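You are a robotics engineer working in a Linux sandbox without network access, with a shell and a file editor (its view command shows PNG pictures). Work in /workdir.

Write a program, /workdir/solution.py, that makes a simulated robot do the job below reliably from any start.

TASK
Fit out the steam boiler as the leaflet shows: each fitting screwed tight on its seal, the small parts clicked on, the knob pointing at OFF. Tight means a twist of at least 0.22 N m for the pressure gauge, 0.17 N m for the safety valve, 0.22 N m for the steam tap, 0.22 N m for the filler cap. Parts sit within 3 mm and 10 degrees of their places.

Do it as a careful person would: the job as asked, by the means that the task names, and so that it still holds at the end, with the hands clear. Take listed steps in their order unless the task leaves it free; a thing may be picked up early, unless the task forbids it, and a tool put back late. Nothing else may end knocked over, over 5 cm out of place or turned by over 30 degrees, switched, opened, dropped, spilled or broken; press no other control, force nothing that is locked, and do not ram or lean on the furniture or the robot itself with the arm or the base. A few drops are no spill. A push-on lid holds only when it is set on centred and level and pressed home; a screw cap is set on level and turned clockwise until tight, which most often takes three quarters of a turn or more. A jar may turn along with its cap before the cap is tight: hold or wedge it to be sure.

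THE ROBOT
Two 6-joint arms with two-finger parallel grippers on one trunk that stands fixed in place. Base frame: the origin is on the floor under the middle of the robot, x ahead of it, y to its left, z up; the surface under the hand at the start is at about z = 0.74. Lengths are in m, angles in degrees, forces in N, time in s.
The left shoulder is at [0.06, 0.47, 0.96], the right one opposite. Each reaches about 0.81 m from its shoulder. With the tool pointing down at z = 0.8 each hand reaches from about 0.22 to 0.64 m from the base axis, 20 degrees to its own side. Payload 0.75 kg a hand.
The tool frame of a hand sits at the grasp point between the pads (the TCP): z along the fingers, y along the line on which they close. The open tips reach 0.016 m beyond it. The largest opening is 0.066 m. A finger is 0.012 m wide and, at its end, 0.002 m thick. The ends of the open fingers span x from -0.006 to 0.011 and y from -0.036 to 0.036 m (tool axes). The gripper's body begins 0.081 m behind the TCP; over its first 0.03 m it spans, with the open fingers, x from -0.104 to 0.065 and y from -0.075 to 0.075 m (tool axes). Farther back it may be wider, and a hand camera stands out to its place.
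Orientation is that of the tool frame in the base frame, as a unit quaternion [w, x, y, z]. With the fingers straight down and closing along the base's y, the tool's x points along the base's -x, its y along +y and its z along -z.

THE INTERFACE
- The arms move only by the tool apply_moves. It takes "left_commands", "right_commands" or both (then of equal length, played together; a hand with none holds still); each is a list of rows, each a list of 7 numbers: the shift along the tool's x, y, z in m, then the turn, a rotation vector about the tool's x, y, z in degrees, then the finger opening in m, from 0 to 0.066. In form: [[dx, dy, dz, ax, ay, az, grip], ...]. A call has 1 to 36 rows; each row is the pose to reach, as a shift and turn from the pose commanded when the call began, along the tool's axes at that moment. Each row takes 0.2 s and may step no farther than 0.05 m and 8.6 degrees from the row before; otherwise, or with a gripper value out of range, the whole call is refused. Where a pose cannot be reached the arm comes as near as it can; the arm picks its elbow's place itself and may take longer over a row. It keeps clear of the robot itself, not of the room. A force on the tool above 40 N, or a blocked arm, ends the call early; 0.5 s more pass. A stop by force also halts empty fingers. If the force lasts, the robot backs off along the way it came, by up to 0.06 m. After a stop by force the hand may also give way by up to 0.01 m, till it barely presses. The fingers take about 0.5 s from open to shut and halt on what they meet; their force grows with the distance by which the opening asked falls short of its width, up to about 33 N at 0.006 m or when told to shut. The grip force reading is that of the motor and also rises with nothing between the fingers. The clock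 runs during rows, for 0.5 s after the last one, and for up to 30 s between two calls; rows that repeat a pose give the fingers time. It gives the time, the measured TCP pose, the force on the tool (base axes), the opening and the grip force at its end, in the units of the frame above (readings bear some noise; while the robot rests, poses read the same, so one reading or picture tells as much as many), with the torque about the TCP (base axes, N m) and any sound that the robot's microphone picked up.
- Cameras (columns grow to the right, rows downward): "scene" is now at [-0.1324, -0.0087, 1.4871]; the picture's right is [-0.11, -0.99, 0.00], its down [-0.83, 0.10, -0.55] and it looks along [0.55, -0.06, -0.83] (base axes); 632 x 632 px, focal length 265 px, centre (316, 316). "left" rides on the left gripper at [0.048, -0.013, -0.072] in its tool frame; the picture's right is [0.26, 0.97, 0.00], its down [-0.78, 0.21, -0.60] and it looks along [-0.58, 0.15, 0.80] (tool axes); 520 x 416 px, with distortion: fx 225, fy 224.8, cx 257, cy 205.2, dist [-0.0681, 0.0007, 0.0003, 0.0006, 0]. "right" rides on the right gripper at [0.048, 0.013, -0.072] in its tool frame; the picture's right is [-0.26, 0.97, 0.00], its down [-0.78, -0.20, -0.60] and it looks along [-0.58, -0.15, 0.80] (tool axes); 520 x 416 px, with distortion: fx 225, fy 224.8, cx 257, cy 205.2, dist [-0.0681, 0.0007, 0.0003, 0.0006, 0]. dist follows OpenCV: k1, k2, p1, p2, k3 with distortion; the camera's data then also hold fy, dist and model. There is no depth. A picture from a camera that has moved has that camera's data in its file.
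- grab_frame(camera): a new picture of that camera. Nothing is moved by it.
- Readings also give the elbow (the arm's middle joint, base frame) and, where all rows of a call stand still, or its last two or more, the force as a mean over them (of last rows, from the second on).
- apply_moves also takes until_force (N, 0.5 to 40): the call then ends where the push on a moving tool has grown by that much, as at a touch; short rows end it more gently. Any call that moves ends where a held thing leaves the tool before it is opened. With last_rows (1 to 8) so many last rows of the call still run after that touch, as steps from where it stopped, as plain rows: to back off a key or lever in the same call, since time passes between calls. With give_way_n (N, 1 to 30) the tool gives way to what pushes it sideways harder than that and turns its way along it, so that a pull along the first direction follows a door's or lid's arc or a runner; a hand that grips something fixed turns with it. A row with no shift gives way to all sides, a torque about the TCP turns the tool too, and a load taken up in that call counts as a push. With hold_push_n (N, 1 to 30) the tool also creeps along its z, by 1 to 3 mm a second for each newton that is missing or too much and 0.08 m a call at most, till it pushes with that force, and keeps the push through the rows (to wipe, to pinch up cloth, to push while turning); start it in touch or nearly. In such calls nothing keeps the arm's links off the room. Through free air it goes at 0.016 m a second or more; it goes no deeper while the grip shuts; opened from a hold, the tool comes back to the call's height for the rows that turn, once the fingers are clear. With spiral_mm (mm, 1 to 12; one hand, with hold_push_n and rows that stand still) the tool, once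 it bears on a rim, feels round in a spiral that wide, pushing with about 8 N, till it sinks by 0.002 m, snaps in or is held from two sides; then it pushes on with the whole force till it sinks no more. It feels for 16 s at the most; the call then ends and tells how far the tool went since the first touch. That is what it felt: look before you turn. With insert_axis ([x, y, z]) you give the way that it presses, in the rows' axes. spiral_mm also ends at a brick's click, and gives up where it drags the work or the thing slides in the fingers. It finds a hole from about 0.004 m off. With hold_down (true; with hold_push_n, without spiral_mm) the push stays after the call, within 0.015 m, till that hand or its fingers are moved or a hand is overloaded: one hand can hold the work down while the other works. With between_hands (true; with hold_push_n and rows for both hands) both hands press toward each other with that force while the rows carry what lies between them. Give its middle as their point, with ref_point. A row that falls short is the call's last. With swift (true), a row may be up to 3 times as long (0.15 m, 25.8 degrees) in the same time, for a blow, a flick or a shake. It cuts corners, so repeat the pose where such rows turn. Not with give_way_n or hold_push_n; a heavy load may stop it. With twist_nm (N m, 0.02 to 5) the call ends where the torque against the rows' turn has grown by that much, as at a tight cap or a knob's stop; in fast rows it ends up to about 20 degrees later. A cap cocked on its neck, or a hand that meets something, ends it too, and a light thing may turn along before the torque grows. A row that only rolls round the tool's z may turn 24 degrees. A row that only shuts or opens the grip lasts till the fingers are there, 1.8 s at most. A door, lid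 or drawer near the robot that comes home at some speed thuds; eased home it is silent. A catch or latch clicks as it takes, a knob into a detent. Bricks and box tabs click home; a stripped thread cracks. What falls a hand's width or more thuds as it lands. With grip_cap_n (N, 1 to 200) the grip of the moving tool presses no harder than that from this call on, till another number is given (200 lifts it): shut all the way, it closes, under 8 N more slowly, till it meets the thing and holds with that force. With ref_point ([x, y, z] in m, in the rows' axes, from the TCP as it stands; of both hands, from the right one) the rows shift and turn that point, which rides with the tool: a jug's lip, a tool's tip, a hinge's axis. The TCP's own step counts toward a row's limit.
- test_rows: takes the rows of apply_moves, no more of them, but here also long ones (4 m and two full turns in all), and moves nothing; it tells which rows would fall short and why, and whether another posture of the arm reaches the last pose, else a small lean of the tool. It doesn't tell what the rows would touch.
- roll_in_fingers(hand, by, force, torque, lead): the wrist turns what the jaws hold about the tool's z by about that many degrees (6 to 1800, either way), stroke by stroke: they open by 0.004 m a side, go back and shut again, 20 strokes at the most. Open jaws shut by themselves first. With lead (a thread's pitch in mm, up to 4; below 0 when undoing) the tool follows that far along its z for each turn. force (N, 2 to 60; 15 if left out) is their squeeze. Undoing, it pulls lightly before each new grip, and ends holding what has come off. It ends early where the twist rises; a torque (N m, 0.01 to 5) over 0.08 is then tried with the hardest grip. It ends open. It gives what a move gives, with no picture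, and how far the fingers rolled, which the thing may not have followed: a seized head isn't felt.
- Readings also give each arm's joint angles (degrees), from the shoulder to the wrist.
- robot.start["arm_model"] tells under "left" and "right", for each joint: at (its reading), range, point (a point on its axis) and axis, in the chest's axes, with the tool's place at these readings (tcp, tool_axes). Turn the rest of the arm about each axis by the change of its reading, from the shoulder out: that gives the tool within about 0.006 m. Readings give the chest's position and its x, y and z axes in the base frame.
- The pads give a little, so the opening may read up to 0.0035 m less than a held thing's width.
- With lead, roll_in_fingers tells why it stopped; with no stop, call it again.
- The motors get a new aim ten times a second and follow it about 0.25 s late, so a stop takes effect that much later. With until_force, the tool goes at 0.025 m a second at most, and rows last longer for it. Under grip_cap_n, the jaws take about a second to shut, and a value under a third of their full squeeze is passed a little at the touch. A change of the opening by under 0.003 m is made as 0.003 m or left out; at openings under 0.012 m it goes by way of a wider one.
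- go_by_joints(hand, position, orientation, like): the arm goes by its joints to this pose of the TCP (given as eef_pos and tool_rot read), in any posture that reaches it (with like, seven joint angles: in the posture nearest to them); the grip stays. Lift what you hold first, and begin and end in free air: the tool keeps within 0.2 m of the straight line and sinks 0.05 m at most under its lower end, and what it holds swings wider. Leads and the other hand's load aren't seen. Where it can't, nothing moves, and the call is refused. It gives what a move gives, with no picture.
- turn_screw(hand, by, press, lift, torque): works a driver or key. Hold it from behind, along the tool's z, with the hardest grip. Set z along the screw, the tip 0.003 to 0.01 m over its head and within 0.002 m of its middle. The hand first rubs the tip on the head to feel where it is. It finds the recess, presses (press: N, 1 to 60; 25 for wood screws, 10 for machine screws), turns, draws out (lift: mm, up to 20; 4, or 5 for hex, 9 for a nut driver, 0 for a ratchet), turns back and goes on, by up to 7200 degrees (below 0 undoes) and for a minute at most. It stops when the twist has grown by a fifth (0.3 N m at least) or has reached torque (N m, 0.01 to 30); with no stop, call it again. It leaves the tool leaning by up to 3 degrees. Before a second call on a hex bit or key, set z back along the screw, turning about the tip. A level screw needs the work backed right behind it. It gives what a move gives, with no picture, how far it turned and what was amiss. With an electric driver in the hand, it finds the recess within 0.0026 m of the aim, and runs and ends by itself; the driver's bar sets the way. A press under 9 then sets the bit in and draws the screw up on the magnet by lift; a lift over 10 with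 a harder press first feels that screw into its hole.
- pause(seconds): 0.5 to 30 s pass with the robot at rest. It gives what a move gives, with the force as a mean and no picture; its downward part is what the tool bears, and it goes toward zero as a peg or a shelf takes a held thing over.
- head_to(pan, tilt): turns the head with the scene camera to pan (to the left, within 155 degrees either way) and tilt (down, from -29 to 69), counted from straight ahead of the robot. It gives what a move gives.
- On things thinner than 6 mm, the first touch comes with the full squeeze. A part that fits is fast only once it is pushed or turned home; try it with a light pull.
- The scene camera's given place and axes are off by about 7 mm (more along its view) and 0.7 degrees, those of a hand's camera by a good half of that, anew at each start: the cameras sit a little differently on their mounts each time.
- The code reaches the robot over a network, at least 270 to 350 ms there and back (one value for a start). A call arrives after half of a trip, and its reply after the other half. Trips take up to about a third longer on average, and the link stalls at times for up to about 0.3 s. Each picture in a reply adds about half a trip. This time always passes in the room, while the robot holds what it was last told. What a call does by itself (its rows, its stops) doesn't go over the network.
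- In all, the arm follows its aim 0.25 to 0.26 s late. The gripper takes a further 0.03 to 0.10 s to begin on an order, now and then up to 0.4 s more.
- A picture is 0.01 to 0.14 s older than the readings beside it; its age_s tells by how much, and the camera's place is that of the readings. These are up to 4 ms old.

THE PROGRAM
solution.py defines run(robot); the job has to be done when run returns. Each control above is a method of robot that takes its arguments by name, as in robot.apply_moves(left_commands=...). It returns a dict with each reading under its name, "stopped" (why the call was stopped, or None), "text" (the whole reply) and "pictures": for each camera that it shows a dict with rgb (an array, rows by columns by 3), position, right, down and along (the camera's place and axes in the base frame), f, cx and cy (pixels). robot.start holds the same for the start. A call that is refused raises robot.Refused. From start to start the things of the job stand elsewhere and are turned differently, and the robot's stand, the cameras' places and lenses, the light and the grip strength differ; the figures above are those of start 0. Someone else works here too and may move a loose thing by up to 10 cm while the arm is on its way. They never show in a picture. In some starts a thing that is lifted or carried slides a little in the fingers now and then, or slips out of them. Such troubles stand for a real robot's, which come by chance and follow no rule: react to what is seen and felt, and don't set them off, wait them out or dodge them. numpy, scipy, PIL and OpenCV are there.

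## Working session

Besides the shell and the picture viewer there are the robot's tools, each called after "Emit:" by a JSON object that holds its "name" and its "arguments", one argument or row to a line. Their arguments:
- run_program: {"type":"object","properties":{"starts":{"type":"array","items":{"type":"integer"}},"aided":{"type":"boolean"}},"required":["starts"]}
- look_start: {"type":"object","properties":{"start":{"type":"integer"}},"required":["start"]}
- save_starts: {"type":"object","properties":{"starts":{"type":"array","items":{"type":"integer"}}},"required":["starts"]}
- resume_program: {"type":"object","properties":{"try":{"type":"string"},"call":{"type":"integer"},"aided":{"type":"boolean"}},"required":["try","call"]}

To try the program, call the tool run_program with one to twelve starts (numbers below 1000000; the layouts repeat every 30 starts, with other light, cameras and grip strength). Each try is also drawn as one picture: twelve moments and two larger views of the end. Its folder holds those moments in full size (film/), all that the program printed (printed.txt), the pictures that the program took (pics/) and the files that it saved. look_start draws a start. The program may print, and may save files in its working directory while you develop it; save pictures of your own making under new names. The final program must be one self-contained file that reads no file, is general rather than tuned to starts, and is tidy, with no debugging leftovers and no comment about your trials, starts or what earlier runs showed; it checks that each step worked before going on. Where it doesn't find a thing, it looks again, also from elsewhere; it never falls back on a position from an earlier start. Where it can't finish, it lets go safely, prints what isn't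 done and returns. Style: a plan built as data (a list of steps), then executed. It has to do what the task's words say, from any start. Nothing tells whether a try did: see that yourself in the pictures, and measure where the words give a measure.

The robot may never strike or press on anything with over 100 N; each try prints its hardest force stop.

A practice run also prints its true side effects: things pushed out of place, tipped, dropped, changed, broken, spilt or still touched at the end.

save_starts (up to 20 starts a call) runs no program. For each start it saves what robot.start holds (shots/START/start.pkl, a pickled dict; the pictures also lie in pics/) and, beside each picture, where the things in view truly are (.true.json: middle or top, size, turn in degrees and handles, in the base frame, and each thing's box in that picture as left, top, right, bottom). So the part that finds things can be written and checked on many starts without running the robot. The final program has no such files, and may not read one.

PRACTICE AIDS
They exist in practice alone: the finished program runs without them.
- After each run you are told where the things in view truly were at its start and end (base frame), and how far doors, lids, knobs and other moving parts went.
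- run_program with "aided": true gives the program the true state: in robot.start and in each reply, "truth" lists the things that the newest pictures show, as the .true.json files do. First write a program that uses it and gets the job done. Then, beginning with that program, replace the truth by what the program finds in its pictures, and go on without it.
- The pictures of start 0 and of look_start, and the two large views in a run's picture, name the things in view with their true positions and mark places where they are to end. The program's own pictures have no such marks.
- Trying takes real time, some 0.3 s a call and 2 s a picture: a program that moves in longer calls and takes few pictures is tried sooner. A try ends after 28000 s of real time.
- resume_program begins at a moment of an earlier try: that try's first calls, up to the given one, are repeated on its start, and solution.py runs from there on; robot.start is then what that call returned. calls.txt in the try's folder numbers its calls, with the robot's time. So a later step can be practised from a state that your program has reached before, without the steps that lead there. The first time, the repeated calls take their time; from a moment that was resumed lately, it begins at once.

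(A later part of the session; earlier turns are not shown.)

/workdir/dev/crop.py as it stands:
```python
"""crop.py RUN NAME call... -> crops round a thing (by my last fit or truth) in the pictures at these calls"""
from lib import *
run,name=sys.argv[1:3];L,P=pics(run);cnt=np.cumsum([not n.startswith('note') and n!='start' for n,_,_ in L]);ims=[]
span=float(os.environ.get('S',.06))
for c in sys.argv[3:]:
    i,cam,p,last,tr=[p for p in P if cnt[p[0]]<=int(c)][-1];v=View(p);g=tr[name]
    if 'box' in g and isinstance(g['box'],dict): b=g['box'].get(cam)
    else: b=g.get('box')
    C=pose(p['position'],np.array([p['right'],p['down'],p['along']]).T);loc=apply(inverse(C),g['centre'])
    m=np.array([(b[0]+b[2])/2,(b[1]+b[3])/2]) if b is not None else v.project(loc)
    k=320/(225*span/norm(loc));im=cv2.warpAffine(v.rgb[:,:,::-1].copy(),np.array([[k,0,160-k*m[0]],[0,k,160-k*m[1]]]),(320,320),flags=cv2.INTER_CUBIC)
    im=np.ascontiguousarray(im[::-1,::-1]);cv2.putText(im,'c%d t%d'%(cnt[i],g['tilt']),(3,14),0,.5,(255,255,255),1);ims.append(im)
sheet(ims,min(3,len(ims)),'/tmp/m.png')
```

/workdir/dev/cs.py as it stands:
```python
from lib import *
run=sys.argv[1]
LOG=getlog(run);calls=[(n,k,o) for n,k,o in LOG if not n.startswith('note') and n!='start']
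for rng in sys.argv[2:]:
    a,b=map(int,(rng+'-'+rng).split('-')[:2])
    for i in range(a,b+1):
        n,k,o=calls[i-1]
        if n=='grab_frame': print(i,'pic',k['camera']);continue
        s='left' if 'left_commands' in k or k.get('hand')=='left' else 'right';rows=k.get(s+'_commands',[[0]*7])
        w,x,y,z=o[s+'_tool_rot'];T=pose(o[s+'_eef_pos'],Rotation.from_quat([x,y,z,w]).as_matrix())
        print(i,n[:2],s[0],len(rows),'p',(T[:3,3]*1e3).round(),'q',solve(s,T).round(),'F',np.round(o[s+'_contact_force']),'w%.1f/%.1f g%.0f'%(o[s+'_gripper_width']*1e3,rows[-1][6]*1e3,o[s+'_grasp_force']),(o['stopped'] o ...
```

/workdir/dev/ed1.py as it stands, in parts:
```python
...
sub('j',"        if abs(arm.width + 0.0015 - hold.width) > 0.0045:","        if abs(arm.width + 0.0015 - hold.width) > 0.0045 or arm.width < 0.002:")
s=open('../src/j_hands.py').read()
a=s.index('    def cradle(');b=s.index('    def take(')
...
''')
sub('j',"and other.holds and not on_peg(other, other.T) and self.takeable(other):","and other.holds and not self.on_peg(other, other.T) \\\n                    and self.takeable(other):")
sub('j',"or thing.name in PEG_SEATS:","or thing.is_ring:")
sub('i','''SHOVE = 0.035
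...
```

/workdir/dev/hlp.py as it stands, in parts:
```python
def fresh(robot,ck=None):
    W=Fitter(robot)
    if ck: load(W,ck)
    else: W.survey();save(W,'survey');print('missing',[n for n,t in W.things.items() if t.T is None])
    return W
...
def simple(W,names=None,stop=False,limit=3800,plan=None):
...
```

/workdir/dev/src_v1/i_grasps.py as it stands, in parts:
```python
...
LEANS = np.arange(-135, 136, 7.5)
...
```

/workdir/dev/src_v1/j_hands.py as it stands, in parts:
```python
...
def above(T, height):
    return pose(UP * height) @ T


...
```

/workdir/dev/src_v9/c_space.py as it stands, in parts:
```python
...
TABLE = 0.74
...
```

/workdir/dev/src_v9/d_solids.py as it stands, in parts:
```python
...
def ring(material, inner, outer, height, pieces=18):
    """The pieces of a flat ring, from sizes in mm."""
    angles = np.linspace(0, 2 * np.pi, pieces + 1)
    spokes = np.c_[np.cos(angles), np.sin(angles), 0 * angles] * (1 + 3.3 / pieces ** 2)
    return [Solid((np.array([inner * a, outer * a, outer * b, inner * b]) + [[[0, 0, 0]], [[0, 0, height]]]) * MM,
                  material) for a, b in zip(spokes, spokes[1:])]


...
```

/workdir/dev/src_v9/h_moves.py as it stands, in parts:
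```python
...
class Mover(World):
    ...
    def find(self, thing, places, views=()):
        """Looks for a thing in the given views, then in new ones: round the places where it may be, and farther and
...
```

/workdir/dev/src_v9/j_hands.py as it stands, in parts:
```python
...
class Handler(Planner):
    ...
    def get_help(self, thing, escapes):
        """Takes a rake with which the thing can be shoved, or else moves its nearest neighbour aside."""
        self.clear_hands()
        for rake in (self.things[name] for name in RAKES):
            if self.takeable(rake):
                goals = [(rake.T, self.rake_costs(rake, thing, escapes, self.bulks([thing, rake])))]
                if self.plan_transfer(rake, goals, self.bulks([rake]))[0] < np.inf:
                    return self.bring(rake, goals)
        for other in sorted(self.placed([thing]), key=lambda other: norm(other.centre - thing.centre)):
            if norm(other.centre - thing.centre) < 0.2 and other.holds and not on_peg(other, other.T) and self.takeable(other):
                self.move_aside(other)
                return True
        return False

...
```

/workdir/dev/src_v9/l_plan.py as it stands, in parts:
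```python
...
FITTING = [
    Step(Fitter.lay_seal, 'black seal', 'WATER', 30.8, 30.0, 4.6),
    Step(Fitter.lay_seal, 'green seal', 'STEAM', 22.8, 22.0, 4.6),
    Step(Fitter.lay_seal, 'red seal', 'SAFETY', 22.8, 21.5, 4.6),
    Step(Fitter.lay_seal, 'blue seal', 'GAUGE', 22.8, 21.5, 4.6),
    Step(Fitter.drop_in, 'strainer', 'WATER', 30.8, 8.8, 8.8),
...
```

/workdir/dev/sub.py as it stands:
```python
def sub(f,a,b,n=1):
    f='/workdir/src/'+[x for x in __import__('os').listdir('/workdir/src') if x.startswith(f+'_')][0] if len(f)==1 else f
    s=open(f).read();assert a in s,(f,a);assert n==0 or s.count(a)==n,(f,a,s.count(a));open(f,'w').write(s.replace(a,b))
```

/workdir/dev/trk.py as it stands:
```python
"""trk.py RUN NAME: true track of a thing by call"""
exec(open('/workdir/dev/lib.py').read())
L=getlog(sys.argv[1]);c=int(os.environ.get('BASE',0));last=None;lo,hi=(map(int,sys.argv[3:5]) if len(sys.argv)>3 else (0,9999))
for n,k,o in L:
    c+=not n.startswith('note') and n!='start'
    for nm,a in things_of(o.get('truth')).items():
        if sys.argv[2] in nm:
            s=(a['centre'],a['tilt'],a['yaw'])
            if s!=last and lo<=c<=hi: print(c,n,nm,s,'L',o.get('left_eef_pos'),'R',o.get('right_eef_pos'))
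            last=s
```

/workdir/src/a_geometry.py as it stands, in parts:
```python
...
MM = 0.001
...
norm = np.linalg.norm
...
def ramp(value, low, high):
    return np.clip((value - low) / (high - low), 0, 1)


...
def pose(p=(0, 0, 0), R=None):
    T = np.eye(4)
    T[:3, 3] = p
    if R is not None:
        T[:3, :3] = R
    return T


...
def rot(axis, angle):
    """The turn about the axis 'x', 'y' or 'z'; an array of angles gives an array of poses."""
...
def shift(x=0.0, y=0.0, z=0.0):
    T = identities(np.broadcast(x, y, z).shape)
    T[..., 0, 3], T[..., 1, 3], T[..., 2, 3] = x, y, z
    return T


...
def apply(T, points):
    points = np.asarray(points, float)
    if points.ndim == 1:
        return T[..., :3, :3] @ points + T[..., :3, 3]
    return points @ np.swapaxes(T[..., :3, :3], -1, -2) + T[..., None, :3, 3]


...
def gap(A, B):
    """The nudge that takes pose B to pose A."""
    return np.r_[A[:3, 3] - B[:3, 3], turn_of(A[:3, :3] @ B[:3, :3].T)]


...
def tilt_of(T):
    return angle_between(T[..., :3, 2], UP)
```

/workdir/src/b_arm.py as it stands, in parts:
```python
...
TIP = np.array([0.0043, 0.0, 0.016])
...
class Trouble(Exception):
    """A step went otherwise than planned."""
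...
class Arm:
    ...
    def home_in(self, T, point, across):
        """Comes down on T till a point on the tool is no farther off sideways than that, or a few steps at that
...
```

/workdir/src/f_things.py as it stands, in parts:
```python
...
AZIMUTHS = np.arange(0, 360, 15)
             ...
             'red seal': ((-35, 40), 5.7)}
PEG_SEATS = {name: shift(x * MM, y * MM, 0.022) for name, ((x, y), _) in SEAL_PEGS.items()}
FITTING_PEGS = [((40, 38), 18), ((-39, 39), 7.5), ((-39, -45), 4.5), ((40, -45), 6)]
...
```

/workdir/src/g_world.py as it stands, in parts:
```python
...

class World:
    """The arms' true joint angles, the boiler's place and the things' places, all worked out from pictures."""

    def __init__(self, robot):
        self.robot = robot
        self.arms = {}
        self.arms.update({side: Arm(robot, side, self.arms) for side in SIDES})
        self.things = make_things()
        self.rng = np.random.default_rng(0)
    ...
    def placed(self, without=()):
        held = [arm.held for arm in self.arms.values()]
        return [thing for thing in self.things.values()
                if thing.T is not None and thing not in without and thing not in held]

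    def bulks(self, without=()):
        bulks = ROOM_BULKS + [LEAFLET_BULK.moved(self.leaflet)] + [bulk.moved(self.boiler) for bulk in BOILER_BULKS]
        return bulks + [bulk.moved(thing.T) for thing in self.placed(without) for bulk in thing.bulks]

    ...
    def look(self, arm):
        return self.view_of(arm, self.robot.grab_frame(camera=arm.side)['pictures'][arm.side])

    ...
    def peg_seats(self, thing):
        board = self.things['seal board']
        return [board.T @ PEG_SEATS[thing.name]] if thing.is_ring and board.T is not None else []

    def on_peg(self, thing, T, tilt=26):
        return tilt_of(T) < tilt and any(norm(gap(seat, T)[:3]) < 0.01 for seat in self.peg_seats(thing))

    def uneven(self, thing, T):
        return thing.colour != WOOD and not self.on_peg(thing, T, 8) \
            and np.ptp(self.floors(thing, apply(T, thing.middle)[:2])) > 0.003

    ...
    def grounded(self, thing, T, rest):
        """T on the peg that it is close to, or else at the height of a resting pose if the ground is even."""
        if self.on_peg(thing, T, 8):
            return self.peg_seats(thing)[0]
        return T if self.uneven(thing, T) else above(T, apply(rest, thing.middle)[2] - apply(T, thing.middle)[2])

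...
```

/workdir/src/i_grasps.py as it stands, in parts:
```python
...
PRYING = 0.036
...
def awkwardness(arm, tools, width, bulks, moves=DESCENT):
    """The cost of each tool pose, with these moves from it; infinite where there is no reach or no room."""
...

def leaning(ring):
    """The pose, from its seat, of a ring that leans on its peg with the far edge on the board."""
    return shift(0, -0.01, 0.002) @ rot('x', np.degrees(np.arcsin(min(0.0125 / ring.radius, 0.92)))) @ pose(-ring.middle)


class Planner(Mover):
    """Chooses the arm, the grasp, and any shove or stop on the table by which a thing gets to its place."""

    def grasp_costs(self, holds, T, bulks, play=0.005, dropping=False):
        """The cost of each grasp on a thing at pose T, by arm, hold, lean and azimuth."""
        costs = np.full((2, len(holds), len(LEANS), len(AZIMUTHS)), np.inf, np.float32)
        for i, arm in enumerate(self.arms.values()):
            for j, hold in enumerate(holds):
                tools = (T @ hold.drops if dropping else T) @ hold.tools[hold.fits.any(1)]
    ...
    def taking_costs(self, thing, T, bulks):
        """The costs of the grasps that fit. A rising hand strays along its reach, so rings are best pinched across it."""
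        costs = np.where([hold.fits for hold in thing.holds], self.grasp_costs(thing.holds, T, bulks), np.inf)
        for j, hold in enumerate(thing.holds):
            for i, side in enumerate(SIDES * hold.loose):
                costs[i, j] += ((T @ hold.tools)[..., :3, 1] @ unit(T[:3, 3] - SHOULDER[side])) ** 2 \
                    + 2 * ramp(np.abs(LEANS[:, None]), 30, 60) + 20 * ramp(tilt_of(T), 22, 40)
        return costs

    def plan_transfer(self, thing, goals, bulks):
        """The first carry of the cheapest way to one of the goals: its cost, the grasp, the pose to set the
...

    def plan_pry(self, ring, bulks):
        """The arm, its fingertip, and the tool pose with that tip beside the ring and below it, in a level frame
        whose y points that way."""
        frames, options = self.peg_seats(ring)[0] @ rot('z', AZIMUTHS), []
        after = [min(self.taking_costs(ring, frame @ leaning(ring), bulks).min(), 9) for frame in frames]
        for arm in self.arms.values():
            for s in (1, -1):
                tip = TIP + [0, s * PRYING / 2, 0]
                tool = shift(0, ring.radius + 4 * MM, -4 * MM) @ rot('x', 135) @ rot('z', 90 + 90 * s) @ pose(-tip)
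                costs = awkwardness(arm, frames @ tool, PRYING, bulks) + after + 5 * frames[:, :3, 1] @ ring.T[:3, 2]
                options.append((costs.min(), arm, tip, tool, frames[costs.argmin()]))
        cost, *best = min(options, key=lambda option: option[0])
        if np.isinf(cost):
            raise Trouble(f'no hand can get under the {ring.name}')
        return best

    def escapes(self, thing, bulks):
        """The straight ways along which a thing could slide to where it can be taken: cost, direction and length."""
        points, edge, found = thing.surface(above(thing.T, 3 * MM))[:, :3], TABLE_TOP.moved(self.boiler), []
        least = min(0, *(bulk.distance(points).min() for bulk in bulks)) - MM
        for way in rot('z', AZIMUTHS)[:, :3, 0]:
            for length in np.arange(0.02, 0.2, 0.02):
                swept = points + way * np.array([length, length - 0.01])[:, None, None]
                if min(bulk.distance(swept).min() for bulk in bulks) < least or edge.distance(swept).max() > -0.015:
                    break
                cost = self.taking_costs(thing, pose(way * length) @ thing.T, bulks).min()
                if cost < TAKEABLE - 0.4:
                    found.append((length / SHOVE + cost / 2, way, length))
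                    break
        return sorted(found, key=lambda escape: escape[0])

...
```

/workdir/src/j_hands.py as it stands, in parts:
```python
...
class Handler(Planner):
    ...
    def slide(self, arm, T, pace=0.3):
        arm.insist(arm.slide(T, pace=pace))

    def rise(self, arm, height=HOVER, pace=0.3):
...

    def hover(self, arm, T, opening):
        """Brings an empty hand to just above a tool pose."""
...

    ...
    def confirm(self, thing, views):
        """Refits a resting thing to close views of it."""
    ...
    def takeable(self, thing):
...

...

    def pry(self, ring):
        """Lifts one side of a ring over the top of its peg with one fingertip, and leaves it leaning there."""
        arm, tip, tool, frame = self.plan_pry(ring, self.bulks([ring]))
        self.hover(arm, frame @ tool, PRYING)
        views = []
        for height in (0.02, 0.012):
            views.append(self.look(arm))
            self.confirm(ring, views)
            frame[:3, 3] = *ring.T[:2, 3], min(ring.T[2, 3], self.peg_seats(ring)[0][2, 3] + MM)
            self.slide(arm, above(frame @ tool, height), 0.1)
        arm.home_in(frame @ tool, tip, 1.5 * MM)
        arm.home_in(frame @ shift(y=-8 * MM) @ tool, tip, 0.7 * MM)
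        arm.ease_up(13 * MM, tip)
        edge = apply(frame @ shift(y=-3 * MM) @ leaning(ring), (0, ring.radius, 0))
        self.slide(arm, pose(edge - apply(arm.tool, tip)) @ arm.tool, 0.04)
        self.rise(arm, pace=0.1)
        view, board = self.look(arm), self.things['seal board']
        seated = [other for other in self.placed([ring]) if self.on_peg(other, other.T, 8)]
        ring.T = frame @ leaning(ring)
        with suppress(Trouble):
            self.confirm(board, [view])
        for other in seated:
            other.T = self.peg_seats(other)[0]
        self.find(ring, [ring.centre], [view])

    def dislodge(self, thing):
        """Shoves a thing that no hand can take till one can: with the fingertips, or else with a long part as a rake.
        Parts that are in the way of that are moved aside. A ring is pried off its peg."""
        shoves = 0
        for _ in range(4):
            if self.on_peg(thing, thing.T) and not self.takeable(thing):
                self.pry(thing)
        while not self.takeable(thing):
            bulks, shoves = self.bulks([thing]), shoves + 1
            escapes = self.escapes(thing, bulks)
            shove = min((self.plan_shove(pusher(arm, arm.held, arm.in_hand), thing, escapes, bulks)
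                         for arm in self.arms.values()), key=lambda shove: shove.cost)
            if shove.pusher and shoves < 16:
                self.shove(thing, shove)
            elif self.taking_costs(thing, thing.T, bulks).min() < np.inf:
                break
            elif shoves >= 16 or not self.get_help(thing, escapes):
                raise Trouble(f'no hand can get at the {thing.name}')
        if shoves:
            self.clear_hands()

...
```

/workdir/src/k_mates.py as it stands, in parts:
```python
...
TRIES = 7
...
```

View /tmp/m.png

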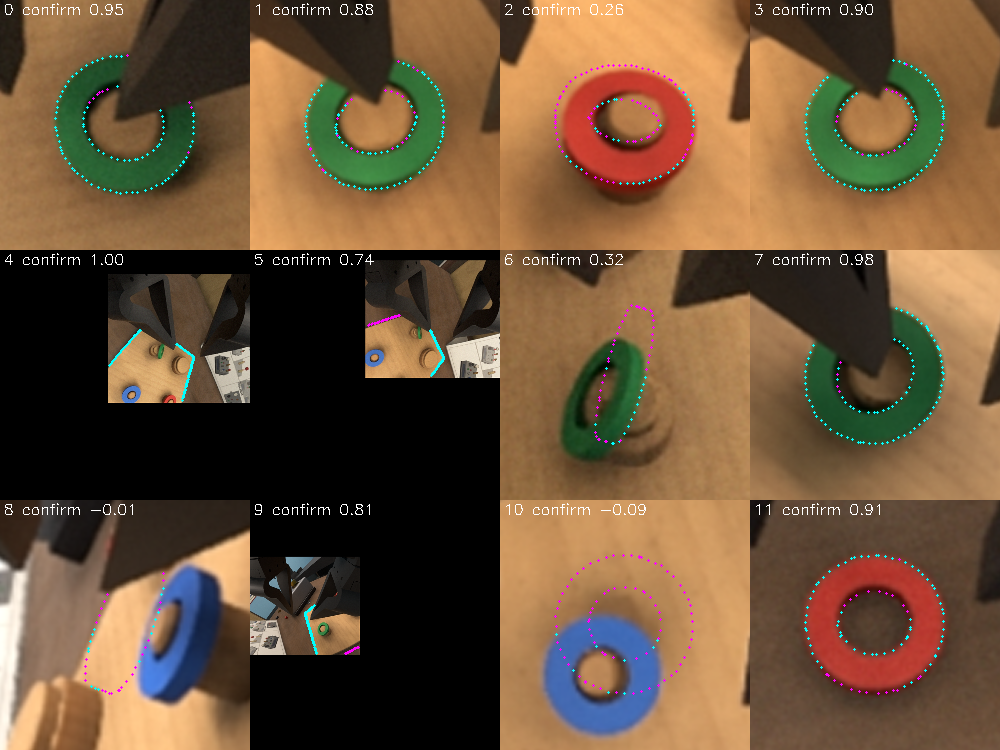

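```bash
cd /workdir/dev && cat > ed2.py <<'EOF'
from sub import sub
sub('g','''    def on_peg(self, thing, T, tilt=26):
        return tilt_of(T) < tilt and any(norm(gap(seat, T)[:3]) < 0.01 for seat in self.peg_seats(thing))
''','''    def trail_board(self, ring):
        """Shifts the board, as it is known, and the other rings on it, to where a ring on its peg shows it to be."""
        if on_peg(ring, ring.T) and self.peg_seats(ring):
            move = pose(gap(ring.T, self.peg_seats(ring)[0])[:3] * [1, 1, 0])
            for other in self.placed([ring]):
                if other.name == 'seal board' or on_peg(other, other.T):
                    other.T = move @ other.T
''')
sub('g','''class World:''','''def on_peg(thing, T, tilt=25):
    return thing.is_ring and tilt_of(T) < tilt and abs(T[2, 3] - TABLE - PEG_SEAT - MM) < 0.006


class World:''')
sub('g',"not self.on_peg(thing, T, 8)","not on_peg(thing, T, 8)")
sub('g','''        if self.on_peg(thing, T, 8):
            return self.peg_seats(thing)[0]
''','''        if on_peg(thing, T, 8):
            return shift(*T[:2, 3], TABLE + PEG_SEAT)
''')
sub('g','"""T on the peg that it is close to, or else at the height of a resting pose if the ground is even."""','"""T at the height of its seat if it is on a peg, or else at that of a resting pose if the ground is even."""')
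sub('f',"PEG_SEATS = {name: shift(x * MM, y * MM, 0.022)","PEG_SEAT = 0.022\nPEG_SEATS = {name: shift(x * MM, y * MM, PEG_SEAT)")
s=open('../src/i_grasps.py').read()
a=s.index('def leaning(');b=s.index('class Planner')
s=s[:a]+'''def pried(ring):
    """The pose, from its seat, in which a ring is left: a large one leaning on its peg, a smaller one flat beside it."""
    return shift(0, -0.009, 0) @ rot('x', 30) if ring.radius > 0.02 else shift(0, -0.023 - ring.radius, -0.012)


'''+s[b:]
a=s.index('    def plan_pry(');b=s.index('    def escapes')
s=s[:a]+'''    def plan_pry(self, ring, bulks):
        """The arm, its fingertip, and the tool poses that take this tip under the ring's edge, up and across the peg,
        in a level frame whose y points to that edge."""
        frames, options = shift(*ring.T[:2, 3], TABLE + PEG_SEAT) @ rot('z', AZIMUTHS), []
        after = [min(self.taking_costs(ring, T, bulks).min(), 9) + 2 * self.uneven(ring, T) for T in frames @ pried(ring)]
        path = shift(0, ring.radius + np.array([4, -3, -13, 0]) * MM, np.array([-5, -5, 8, 10]) * MM)
        path[-1, 1, 3] = apply(pried(ring), (0, ring.radius, 0))[1] - 8 * MM
        for arm in self.arms.values():
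            for s in (1, -1):
                tip = TIP + [0, s * PRYING / 2, 0]
                tools = path @ rot('x', 135) @ rot('z', 90 + 90 * s) @ pose(-tip)
                costs = np.maximum(*(awkwardness(arm, frames @ tools[i], PRYING, bulks) for i in (0, -1))) \\
                    + after + 10 * frames[:, :3, 1] @ ring.T[:3, 2]
                options.append((costs.min(), arm, tip, tools, frames[costs.argmin()]))
        cost, *best = min(options, key=lambda option: option[0])
        if np.isinf(cost):
            raise Trouble(f'no hand can get under the {ring.name}')
        return best

'''+s[b:]
open('../src/i_grasps.py','w').write(s)
s=open('../src/j_hands.py').read()
a=s.index('    def pry(');b=s.index('    def dislodge')
s=s[:a]+'''    def pry(self, ring):
        """Lifts one side of a ring over the top of its peg with one fingertip, and tips it off."""
        arm, tip, tools, frame = self.plan_pry(ring, self.bulks([ring]))
        self.hover(arm, frame @ tools[0], PRYING)
        views = []
        for height in (0.02, 0.012):
            views.append(self.look(arm))
            self.confirm(ring, views)
            frame[:3, 3] = *ring.T[:2, 3], min(ring.T[2, 3], TABLE + PEG_SEAT + MM)
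            self.slide(arm, above(frame @ tools[0], height), 0.1)
        self.trail_board(ring)
        for tool in tools[:2]:
            arm.home_in(frame @ tool, tip, 1.2 * MM)
        for tool in tools[2:]:
            self.slide(arm, frame @ tool, 0.04)
        self.rise(arm, pace=0.1)
        self.find(ring, [(frame @ pried(ring))[:3, 3]], [self.look(arm)])

'''+s[b:]
open('../src/j_hands.py','w').write(s)
sub('j','''            if self.on_peg(thing, thing.T) and not self.takeable(thing):
''','''            self.trail_board(thing)
            if on_peg(thing, thing.T) and not self.takeable(thing):
''')
sub('j',"and other.holds and not self.on_peg(other, other.T) \\\n                    and self.takeable(other):","and other.holds and not on_peg(other, other.T) and self.takeable(other):")
sub('i','''                    + 2 * ramp(np.abs(LEANS[:, None]), 30, 60) + 20 * ramp(tilt_of(T), 22, 40)
''','''                    + 2 * ramp(np.abs(LEANS[:, None]), 30, 60) + 20 * ramp(tilt_of(T), 22, 40)
            if on_peg(thing, T) and not hold.loose:
                costs[:, j] = np.inf
''')
EOF
python3 ed2.py && cat > e36.py <<'EOF'
def main(robot):
    global TRIES;TRIES=4
    simple(fresh(robot),plan=FITTING[:2],limit=1000)
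EOF
cd .. && ./mk.sh e36.py
```

```text
(no output)
```

Emit:
{"name": "run_program", "arguments": {
  "starts": [60,61,62,64,69,79],
  "aided": true
}}

```text
start 60: the program ran to its end; ended at 577 s after 273 calls; force stops 0; side effects: none; picture: runs/080_start60/film.png
truly, at the start (base frame, m): blue seal middle [0.454, 0.379, 0.764], turned -118.0 degrees; red seal middle [0.421, 0.317, 0.764], turned -118.0 degrees; green seal middle [0.52, 0.344, 0.764], turned -118.0 degrees; black seal middle [0.488, 0.282, 0.764], turned -118.0 degrees; strainer middle [0.291, 0.23, 0.759], turned 105.0 degrees; pressure gauge middle [0.568, -0.437, 0.762], turned 49.0 degrees; safety valve middle [0.642, -0.298, 0.753], turned 118.0 degrees; steam tap middle [0.306, -0.402, 0.751], turned 27.0 degrees; filler cap middle [0.57, -0.311, 0.773], turned 96.0 degrees; red handwheel middle [0.374, -0.261, 0.748], turned -95.0 degrees; green lamp lens middle [0.317, -0.007, 0.748], turned -40.0 degrees; heat knob middle [0.69, -0.182, 0.75], turned -176.0 degrees; blue outlet stopper middle [0.388, -0.466, 0.75], turned -123.0 degrees; stopper stand middle [0.305, -0.205, 0.75], turned -90.0 degrees; seal board middle [0.473, 0.329, 0.754], turned -118.0 degrees; fitting board middle [0.5, -0.305, 0.75], turned -90.0 degrees
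truly, at the end (base frame, m): blue seal middle [0.459, 0.358, 0.764], turned -122.0 degrees; red seal middle [0.422, 0.298, 0.764], turned -122.0 degrees; green seal middle [0.695, -0.018, 0.752], turned -144.0 degrees; black seal middle [0.403, 0.104, 0.847], turned -62.0 degrees; strainer middle [0.291, 0.23, 0.759], turned 105.0 degrees; pressure gauge middle [0.568, -0.437, 0.762], turned 49.0 degrees; safety valve middle [0.642, -0.298, 0.753], turned 118.0 degrees; steam tap middle [0.306, -0.402, 0.751], turned 27.0 degrees; filler cap middle [0.57, -0.311, 0.773], turned 96.0 degrees; red handwheel middle [0.374, -0.261, 0.748], turned -95.0 degrees; red lamp lens middle [0.598, 0.043, 0.748], turned 179.0 degrees; green lamp lens middle [0.317, -0.007, 0.748], turned -40.0 degrees; heat knob middle [0.367, -0.348, 0.75], turned -92.0 degrees; blue outlet stopper middle [0.388, -0.466, 0.75], turned -123.0 degrees; seal board middle [0.475, 0.307, 0.754], turned -122.0 degrees; stopper stand middle [0.305, -0.205, 0.75], turned -90.0 degrees
END t576 cpu 102 c273 black seal +1; green seal FAILED

start 61: the program ran to its end; ended at 501 s after 238 calls; force stops 0; side effects: none; picture: runs/080_start61/film.png
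truly, at the start (base frame, m): black seal middle [0.584, 0.378, 0.764], turned -89.0 degrees; strainer middle [0.413, 0.493, 0.759], turned 38.0 degrees; pressure gauge middle [0.33, -0.059, 0.762], turned 100.0 degrees; safety valve middle [0.553, -0.322, 0.762], turned -156.0 degrees; filler cap middle [0.459, -0.173, 0.763], turned 165.0 degrees; red handwheel middle [0.369, 0.024, 0.748], turned -173.0 degrees; red lamp lens middle [0.399, 0.274, 0.748], turned -76.0 degrees; green lamp lens middle [0.341, 0.134, 0.748], turned -123.0 degrees; heat knob middle [0.592, -0.402, 0.75], turned -164.0 degrees; blue outlet stopper middle [0.361, -0.346, 0.75], turned -136.0 degrees; stopper stand middle [0.355, -0.155, 0.75], turned -90.0 degrees
truly, at the end (base frame, m): blue seal middle [0.519, 0.442, 0.764], turned -92.0 degrees; red seal middle [0.516, 0.372, 0.764], turned -92.0 degrees; green seal middle [0.61, 0.412, 0.752], turned 143.0 degrees; black seal middle [0.454, 0.155, 0.847], turned -149.0 degrees; strainer middle [0.413, 0.493, 0.759], turned 38.0 degrees; pressure gauge middle [0.33, -0.059, 0.762], turned 100.0 degrees; safety valve middle [0.553, -0.322, 0.762], turned -156.0 degrees; steam tap middle [0.631, -0.042, 0.751], turned 135.0 degrees; filler cap middle [0.459, -0.173, 0.763], turned 165.0 degrees; red handwheel middle [0.369, 0.024, 0.748], turned -173.0 degrees; red lamp lens middle [0.399, 0.274, 0.748], turned -76.0 degrees; green lamp lens middle [0.341, 0.134, 0.748], turned -123.0 degrees; heat knob middle [0.592, -0.402, 0.75], turned -164.0 degrees; blue outlet stopper middle [0.361, -0.346, 0.75], turned -136.0 degrees; stopper stand middle [0.355, -0.155, 0.75], turned -90.0 degrees; seal board middle [0.557, 0.407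, 0.754], turned -92.0 degrees
END t500 cpu 108 c238 black seal +3; green seal FAILED

start 62: the program ran to its end; ended at 895 s after 513 calls; force stops 0; side effects: none; picture: runs/080_start62/film.png
truly, at the start (base frame, m): red seal middle [0.566, 0.25, 0.764], turned -68.0 degrees; black seal middle [0.636, 0.278, 0.764], turned -68.0 degrees; strainer middle [0.333, 0.272, 0.759], turned -127.0 degrees; pressure gauge middle [0.337, -0.143, 0.762], turned 113.0 degrees; safety valve middle [0.58, -0.449, 0.763], turned -31.0 degrees; steam tap middle [0.666, -0.078, 0.751], turned -86.0 degrees; filler cap middle [0.606, -0.383, 0.773], turned -116.0 degrees; red handwheel middle [0.528, -0.553, 0.748], turned -112.0 degrees; red lamp lens middle [0.327, 0.062, 0.748], turned -59.0 degrees; green lamp lens middle [0.562, 0.145, 0.748], turned 55.0 degrees; heat knob middle [0.336, -0.434, 0.75], turned 135.0 degrees; blue outlet stopper middle [0.421, -0.275, 0.75], turned 83.0 degrees; stopper stand middle [0.355, -0.255, 0.75], turned -90.0 degrees; fitting board middle [0.577, -0.393, 0.75], turned -90.0 degrees; seal board middle [0.59, 0.298, 0.754], turned -68.0 degrees
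truly, at the end (base frame, m): 
END t895 cpu 87 c513 black seal +3; green seal +1

start 64: the program ran to its end; ended at 462 s after 240 calls; force stops 0; side effects: none; picture: runs/080_start64/film.png
truly, at the start (base frame, m): blue seal middle [0.508, 0.372, 0.764], turned -58.0 degrees; red seal middle [0.545, 0.313, 0.764], turned -58.0 degrees; green seal middle [0.571, 0.413, 0.764], turned -58.0 degrees; black seal middle [0.609, 0.353, 0.764], turned -58.0 degrees; strainer middle [0.352, 0.346, 0.759], turned 160.0 degrees; safety valve middle [0.307, -0.347, 0.753], turned 113.0 degrees; steam tap middle [0.301, -0.278, 0.751], turned -166.0 degrees; filler cap middle [0.648, -0.114, 0.763], turned 159.0 degrees; red handwheel middle [0.414, -0.27, 0.748], turned 94.0 degrees; green lamp lens middle [0.324, 0.14, 0.748], turned -124.0 degrees; heat knob middle [0.337, -0.037, 0.75], turned -26.0 degrees; blue outlet stopper middle [0.516, -0.12, 0.75], turned -1.0 degrees; stopper stand middle [0.355, -0.155, 0.75], turned -90.0 degrees; seal board middle [0.56, 0.364, 0.754], turned -58.0 degrees
truly, at the end (base frame, m): blue seal middle [0.514, 0.352, 0.764], turned -63.0 degrees; red seal middle [0.546, 0.29, 0.764], turned -63.0 degrees; green seal middle [0.546, -0.044, 0.847], turned -9.0 degrees; black seal middle [0.614, 0.315, 0.764], turned -60.0 degrees; strainer middle [0.352, 0.346, 0.759], turned 160.0 degrees; pressure gauge middle [0.621, 0.038, 0.762], turned 136.0 degrees; safety valve middle [0.307, -0.347, 0.753], turned 113.0 degrees; steam tap middle [0.301, -0.278, 0.751], turned -166.0 degrees; filler cap middle [0.648, -0.114, 0.763], turned 159.0 degrees; red handwheel middle [0.414, -0.27,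 0.748], turned 94.0 degrees; red lamp lens middle [0.642, 0.129, 0.748], turned 6.0 degrees; green lamp lens middle [0.324, 0.14, 0.748], turned -124.0 degrees; heat knob middle [0.337, -0.037, 0.75], turned -26.0 degrees; blue outlet stopper middle [0.516, -0.12, 0.75], turned -1.0 degrees; stopper stand middle [0.355, -0.155, 0.75], turned -90.0 degrees; seal board middle [0.565, 0.339, 0.754], turned -63.0 degrees
END t461 cpu 66 c240 black seal FAILED

start 69: the program ran to its end; ended at 610 s after 307 calls; force stops 0; side effects: none; picture: runs/080_start69/film.png
truly, at the start (base frame, m): red seal middle [0.525, 0.375, 0.764], turned -107.0 degrees; black seal middle [0.597, 0.353, 0.764], turned -107.0 degrees; strainer middle [0.372, 0.312, 0.759], turned 167.0 degrees; pressure gauge middle [0.661, -0.211, 0.762], turned -45.0 degrees; safety valve middle [0.371, -0.292, 0.753], turned 14.0 degrees; steam tap middle [0.643, -0.147, 0.751], turned -45.0 degrees; filler cap middle [0.45, -0.418, 0.763], turned -107.0 degrees; red handwheel middle [0.421, -0.223, 0.748], turned 87.0 degrees; red lamp lens middle [0.307, 0.256, 0.748], turned 25.0 degrees; green lamp lens middle [0.352, 0.105, 0.748], turned -60.0 degrees; heat knob middle [0.636, -0.382, 0.75], turned -34.0 degrees; blue outlet stopper middle [0.379, -0.095, 0.75], turned -140.0 degrees; stopper stand middle [0.355, -0.155, 0.75], turned -90.0 degrees; seal board middle [0.574, 0.397, 0.754], turned -107.0 degrees; fitting board middle [0.55, -0.255, 0.75], turned -90.0 degrees
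truly, at the end (base frame, m): green seal middle [0.546, -0.044, 0.847], turned 97.0 degrees; black seal middle [0.337, 0.005, 0.742], turned -132.0 degrees; strainer middle [0.372, 0.312, 0.759], turned 167.0 degrees; pressure gauge middle [0.661, -0.211, 0.762], turned -45.0 degrees; safety valve middle [0.371, -0.292, 0.753], turned 14.0 degrees; steam tap middle [0.643, -0.147, 0.751], turned -45.0 degrees; filler cap middle [0.45, -0.418, 0.763], turned -107.0 degrees; red handwheel middle [0.421, -0.223, 0.748], turned 87.0 degrees; red lamp lens middle [0.307, 0.256, 0.748], turned 25.0 degrees; green lamp lens middle [0.352, 0.105, 0.748], turned -60.0 degrees; heat knob middle [0.636, -0.382, 0.75], turned -34.0 degrees; blue outlet stopper middle [0.379, -0.095, 0.75], turned -140.0 degrees; stopper stand middle [0.355, -0.155, 0.75], turned -90.0 degrees; seal board middle [0.582, 0.383, 0.754], turned -113.0 degrees; fitting board middle [0.55, -0.255, 0.75], turned -90.0 degrees
END t610 cpu 92 c307 black seal FAILED; green seal +2

start 79: the program ran to its end; ended at 729 s after 346 calls; force stops 0; side effects: none; picture: runs/080_start79/film.png
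truly, at the start (base frame, m): blue seal middle [0.46, 0.4, 0.764], turned -90.0 degrees; red seal middle [0.46, 0.33, 0.764], turned -90.0 degrees; green seal middle [0.535, 0.4, 0.764], turned -90.0 degrees; black seal middle [0.535, 0.33, 0.764], turned -90.0 degrees; strainer middle [0.348, 0.356, 0.759], turned -2.0 degrees; pressure gauge middle [0.291, 0.05, 0.762], turned -156.0 degrees; safety valve middle [0.629, -0.188, 0.753], turned -87.0 degrees; steam tap middle [0.411, -0.326, 0.754], turned -17.0 degrees; filler cap middle [0.4, -0.199, 0.768], turned -25.0 degrees; red handwheel middle [0.304, -0.227, 0.748], turned -54.0 degrees; red lamp lens middle [0.455, 0.521, 0.748], turned 139.0 degrees; heat knob middle [0.27, -0.366, 0.75], turned 110.0 degrees; blue outlet stopper middle [0.295, 0.17, 0.75], turned -167.0 degrees; stopper stand middle [0.305, -0.155, 0.75], turned -90.0 degrees; seal board middle [0.5, 0.365, 0.754], turned -90.0 degrees; fitting board middle [0.506, -0.269, 0.75], turned -85.0 degrees
truly, at the end (base frame, m): 
END t729 cpu 153 c346 black seal FAILED; green seal +3
```

```bash
cd /workdir/dev && python3 br.py 080; grep -h "^  pried" ../runs/080_start*/trace.txt | cut -c1-150
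```

```text
#60
 black seal: c49 pry764/29 c72 l1@7 <something is in the way of the left ha> c92 l0@26 H S872/1 P0.0 S847/0
 green seal: c168 pry752/180 c188 l0@45 H <the left arm was stopped: stopped in r> c221 r0@37 H set750/0 <no hand can get at > <no hand can get at > <no hand can get at >
#61
 black seal: c46 pry764/29 c68 l0@14 <something is in the way of the left ha> <no hand can get at > <no hand can get at > c107 l0@27 H S872/0 P0.9 S847/0
 green seal: c181 pry752/180 c200 l3@7 <the arm cannot reach that far> <no hand can get at > <no hand can get at > <no hand can get at >
#62
 black seal: c59 pry764/30 c80 l0@17 <something is in the way of the left ha> c99 l1@33 H S867/19 P21.9 S868/25 <is not on its stud> c172 l1@19 <the fingers missed > P21.4 S867/23 P21.0 S867/18 P0.8 S847/0
 green seal: c284 pry752/180 c304 l0@16 H set742/180 c331 r1@15 H S860/134 <is not on its stud> c399 r4@42 H set751/140 c429 r0@15 H S860/156 P-0.1 S847/180
#64
 black seal: c49 pry764/30 c69 l1@16 <something is in the way of the left ha> c88 l1@19 <something is in the way of the left ha> c107 l1@16 <something is in the way of the left ha> c126 l1@18 <something is in the way of the left ha>
 green seal: c141 pry752/180 c159 l1@45 H S847/180 P1.0 S847/180
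#69
 black seal: c48 pry764/29 c65 l1@16 <something is in the way of the left ha> c84 l1@15 <something is in the way of the left ha> c103 l1@14 <something is in the way of the left ha> c121 l1@18 <something is in the way of the left ha>
 green seal: c136 pry752/180 c157 l4@43 H set742/0 <no hand can get at > <no hand can get at > c212 l1@46 H S860/172 P0.7 S847/180
#79
 black seal: c63 pry764/31 c81 l0@14 <something is in the way of the left ha> c100 l0@13 <something is in the way of the left ha> c118 l0@13 <something is in the way of the left ha> c136 l0@11 <something is in the way of the left ha>
 green seal: c151 pry752/180 c173 l0@22 H set742/0 c205 l0@7 H set748/0 <no hand can get at > <no hand can get at > <no hand can get at > c260 l1@37 H S847/180 P0.7 S847/180
  pried c72 (array([488., 260., 763.]), 29) [0.49, 0.26, 0.764] y-128.0 t29 [0.473, 0.315, 0.754] y-120.0 t0
  pried c188 (array([525., 286., 752.]), 0) [0.526, 0.285, 0.752] y123.0 t180 [0.475, 0.307, 0.754] y-122.0 t0
  pried c68 (array([606., 383., 761.]), 29) [0.593, 0.391, 0.764] y-76.0 t29 [0.55, 0.417, 0.754] y-87.0 t0
  pried c200 (array([628., 403., 749.]), 87) [0.61, 0.412, 0.752] y143.0 t180 [0.557, 0.407, 0.754] y-92.0 t0
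  pried c80 (array([647., 301., 764.]), 30) [0.649, 0.294, 0.764] y-60.0 t30 [0.596, 0.303, 0.754] y-66.0 t0
  pried c304 (array([646., 329., 752.]), 1) [0.649, 0.323, 0.752] y163.0 t180 [0.604, 0.299, 0.754] y-69.0 t0
  pried c69 (array([607., 332., 764.]), 30) [0.611, 0.332, 0.764] y-59.0 t30 [0.562, 0.355, 0.754] y-61.0 t0
  pried c159 (array([582., 355., 752.]), 1) [0.586, 0.355, 0.752] y82.0 t180 [0.565, 0.339, 0.754] y-63.0 t0
  pried c65 (array([604., 329., 762.]), 29) [0.604, 0.329, 0.764] y-108.0 t29 [0.58, 0.381, 0.754] y-109.0 t0
  pried c154 (array([657., 370., 742.]), 8) [0.653, 0.371, 0.752] y-161.0 t180 [0.586, 0.375, 0.754] y-111.0 t0
  pried c81 (array([563., 333., 762.]), 31) [0.555, 0.338, 0.764] y-92.0 t31 [0.509, 0.369, 0.754] y-86.0 t0
  pried c170 (array([591., 427., 742.]), 6) [0.578, 0.43, 0.752] y-29.0 t180 [0.518, 0.374, 0.754] y-87.0 t0
```

```bash
cd /workdir/dev && R=080 python3 pr.py 60:49 64:141; python3 trk.py 080_start64 'black seal' 66 90; python3 cs.py 080_start64 69-84 | cut -c1-220; python3 crop.py 080_start64 'black seal' 71 73 82 92 111 130
```

```text
60:49 black seal merit 0.60 z 759.8
  q [  -3.   37.  103.  -59.   55. -140.] az 111
  c56 r5.5 x0.9 z7.8 roll45 ring [0. 0. 0.] 0 board [0. 0.]
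  c57 r4.8 x-0.5 z1.8 roll45 ring [0. 0. 0.] 0 board [0. 0.]
  c58 r4.2 x-2.1 z-3.0 roll45 ring [0. 0. 0.] 0 board [0. 0.]
  c59 r4.2 x-1.7 z-4.0 roll45 ring [0. 0. 0.] 0 board [0. 0.]
  c60 r3.1 x-0.4 z-4.8 roll45 ring [0. 0. 0.] 0 board [0. 0.]
  c61 r4.7 x2.3 z-6.5 roll45 ring [0. 0. 0.] 0 board [0. 0.]
  c62 r4.4 x1.8 z-6.8 roll45 ring [0. 0. 0.] 0 board [0. 0.]
  c63 r4.3 x-0.7 z-7.2 roll45 ring [0. 0. 0.] 0 board [0. 0.]
  c64 r2.2 x-1.0 z-6.7 roll45 ring [0. 0. 0.] 0 board [0. 0.]
  c65 r0.7 x0.1 z-5.0 roll46 ring [0. 0. 0.] 0 board [0. 0.]
  c66 r-0.6 x0.0 z-3.8 roll47 ring [-0. -1.  0.] 0 board [-0. -1.]
  c67 r-2.6 x0.4 z-2.9 roll47 ring [-1. -3.  0.] 0 board [-0. -3.]
  c68 r-2.5 x-0.3 z-4.4 roll47 ring [-1. -3.  0.] 0 board [-0. -3.]
  c69 r-12.7 x-0.4 z5.5 roll45 ring [ -0. -14.   3.] 8 board [  1. -11.]
  c70 r-18.4 x1.2 z10.6 roll45 ring [  3. -19.   1.] 25 board [  1. -12.]
  c71 r-20.3 x-1.3 z50.6 roll45 ring [  2. -22.   0.] 29 board [ -0. -14.]
64:141 green seal merit 0.85 z 762.4
  q [  10.   51.   74.  -47.   72. -148.] az 96
  c147 r3.9 x0.5 z7.3 roll45 ring [0. 0. 0.] 0 board [0. 0.]
  c148 r3.2 x-2.5 z-0.1 roll45 ring [0. 0. 0.] 0 board [0. 0.]
  c149 r3.1 x-2.4 z-4.4 roll45 ring [0. 0. 0.] 0 board [0. 0.]
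  c150 r3.7 x0.4 z-4.9 roll45 ring [0. 0. 0.] 0 board [0. 0.]
  c151 r2.2 x1.3 z-3.9 roll45 ring [0. 0. 0.] 0 board [0. 0.]
  c152 r0.6 x0.6 z-3.3 roll46 ring [0. 0. 0.] 0 board [0. 0.]
  c153 r-0.1 x1.0 z-3.0 roll46 ring [0. 0. 0.] 0 board [0. 0.]
  c154 r-2.0 x1.8 z-3.7 roll47 ring [0. 0. 0.] 0 board [0. 0.]
  c155 r-2.4 x0.9 z-4.6 roll47 ring [0. 0. 0.] 0 board [0. 0.]
  c156 r-12.4 x-2.5 z4.2 roll45 ring [ -0. -10.   2.] 14 board [-0. -8.]
  c157 r-47.0 x-1.1 z9.7 roll45 ring [  4. -33.   0.] 96 board [  1. -15.]
  c158 r-47.4 x-1.5 z49.6 roll45 ring [  8. -47. -12.] 180 board [  1. -15.]
66 apply_moves black seal ([0.609, 0.342, 0.765], 3, -61.0) L [0.6099, 0.3665, 0.7879] R [0.3016, -0.4213, 1.0628]
67 apply_moves black seal ([0.613, 0.334, 0.765], 28, -62.0) L [0.6147, 0.3568, 0.7969] R [0.3016, -0.4213, 1.0628]
68 apply_moves black seal ([0.611, 0.332, 0.764], 30, -59.0) L [0.6134, 0.3562, 0.8367] R [0.3016, -0.4213, 1.0628]
78 apply_moves black seal ([0.612, 0.332, 0.764], 30, -59.0) L [0.596, 0.3095, 0.7786] R [0.3015, -0.4214, 1.0627]
79 apply_moves black seal ([0.613, 0.332, 0.764], 30, -59.0) L [0.5972, 0.3094, 0.7786] R [0.3015, -0.4214, 1.0627]
69 pic left
70 ap l 14 p [597. 308. 818.] q [-22.  48.  63.  16.  65.  16.] F [ 4. -1.  6.] w21.1/20.5 g0 
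71 pic left
72 ap l 7 p [594. 309. 787.] q [-22.  50.  65.  17.  61.  15.] F [-1.  2.  5.] w21.1/20.5 g0 
73 pic left
74 ap l 2 p [595. 309. 782.] q [-22.  50.  65.  17.  60.  15.] F [ 5. -2.  5.] w21.1/20.5 g0 
75 ap l 2 p [595. 310. 779.] q [-22.  51.  66.  18.  60.  15.] F [-17.   7.   6.] w20.9/20.5 g0 
76 ap l 2 p [595. 310. 779.] q [-22.  51.  65.  18.  60.  15.] F [-8.  3. 10.] w20.9/20.5 g0 
77 ap l 2 p [596. 310. 779.] q [-22.  51.  65.  18.  60.  14.] F [-16.   5.  13.] w21.1/20.5 g0 
78 ap l 2 p [596. 310. 779.] q [-22.  51.  65.  18.  60.  14.] F [-21.   7.  16.] w21.1/20.5 g0 
79 ap l 2 p [597. 309. 779.] q [-22.  51.  65.  18.  60.  14.] F [-15.   4.  19.] w21.1/20.5 g0 
80 ap l 3 p [597. 309. 779.] q [-22.  51.  65.  18.  60.  14.] F [ 7. -3.  1.] w21.1/20.5 g0 
81 ap l 11 p [596. 310. 816.] q [-22.  47.  64.  17.  65.  16.] F [-2.  0. -8.] w21.1/20.5 g0 
82 ap l 3 p [597. 310. 897.] q [-22.  42.  58.  16.  75.  19.] F [-1.  1. -8.] w21.1/20.5 g0 
83 ap l 4 p [638. 344. 864.] q [-12.  58.  33.  -1.  87.  28.] F [-30.   6.  -2.] w66.0/66.0 g0 
84 pic left
```

View /tmp/m.png

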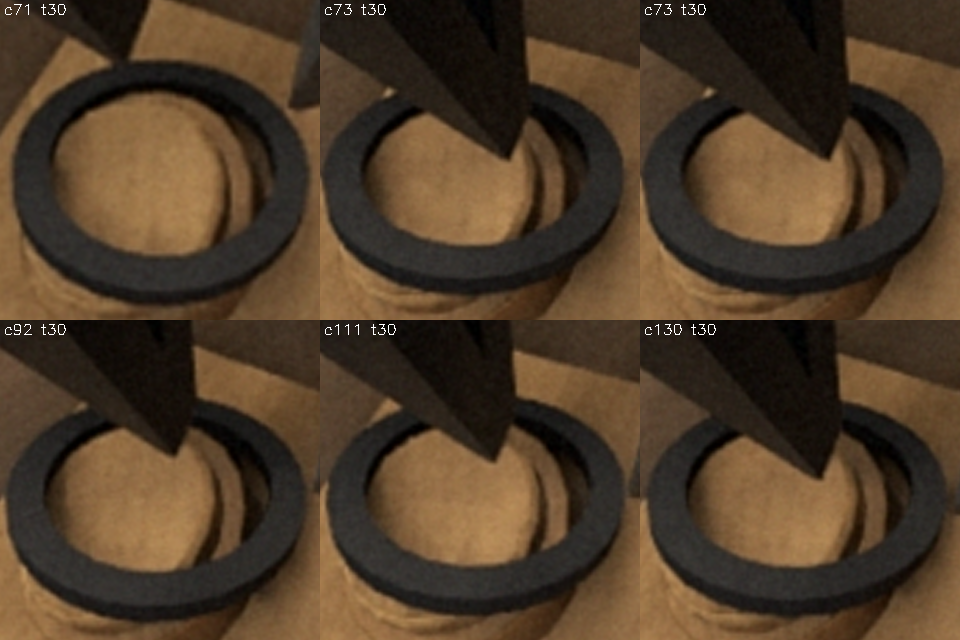

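```bash
cd /workdir/dev && grep -A22 "== green" ../runs/080_start60/trace.txt | cut -c1-190; grep -A12 "== green" ../runs/080_start79/trace.txt | cut -c1-190; S=0.25 python3 crop.py 080_start60 'green seal' 206 250 256
```

```text
== green seal t342 c168
 pry green seal c168 [0.521, 0.327, 0.764] y-119.0 t0 [0.474, 0.314, 0.754] y-120.0 t0
  pried c188 (array([525., 286., 752.]), 0) [0.526, 0.285, 0.752] y123.0 t180 [0.475, 0.307, 0.754] y-122.0 t0
 take green seal c188 left hold 0 lean 45 [0.526, 0.285, 0.752] y123.0 t180
  held c206 w5.9 g19 [0.91] [ 0.7 -0.1 -1.9  1.1 -0.5 -1. ] [0.529, 0.287, 0.805] y116.0 t179
green seal, try 1: the left arm was stopped: stopped in row 11 (left hand): the held thing left the tool; the commanded pose is now the measured one
 take heat knob c221 right hold 0 lean 37 [0.69, -0.182, 0.75] y-176.0 t0
  held c235 w31.4 g32 [0.58] [ 0.2 -0.2 -1.  -1.1  0.8 -2.8] [0.687, -0.183, 0.783] y-176.0 t1
  set c244 [ 363. -348.  749.] t0 [0.367, -0.348, 0.75] y-92.0 t0
green seal, try 2: no hand can get at the green seal
green seal, try 3: no hand can get at the green seal
green seal, try 4: no hand can get at the green seal
FAILED green seal
END t576 cpu 102 c273 black seal +1; green seal FAILED
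== green seal t346 c151
 pry green seal c151 [0.545, 0.404, 0.764] y-86.0 t0 [0.513, 0.367, 0.754] y-86.0 t0
  pried c170 (array([591., 427., 742.]), 6) [0.578, 0.43, 0.752] y-29.0 t180 [0.518, 0.374, 0.754] y-87.0 t0
 take black seal c173 left hold 0 lean 22 [0.564, 0.341, 0.764] y-92.0 t29
  held c190 w5.4 g20 [0.69, 0.69] [ 0.5 -0.1 -0.4  1.6 -1.   0.7] [0.565, 0.341, 0.812] y-92.0 t27
  set c201 [375. 277. 741.] t0 [0.37, 0.28, 0.742] y140.0 t0
 take red lens c205 left hold 0 lean 7 [0.455, 0.521, 0.748] y139.0 t0
  held c218 w15.6 g32 [0.68] [-0.6  0.2 -0.3 -0.  -1.6 -0. ] [0.455, 0.522, 0.788] y138.0 t0
  set c228 [376. 431. 746.] t0 [0.369, 0.434, 0.748] y-58.0 t0
green seal, try 1: no hand can get at the green seal
green seal, try 2: no hand can get at the green seal
green seal, try 3: no hand can get at the green seal
 take green seal c260 left hold 1 lean 37 [0.578, 0.43, 0.752] y-29.0 t180
```

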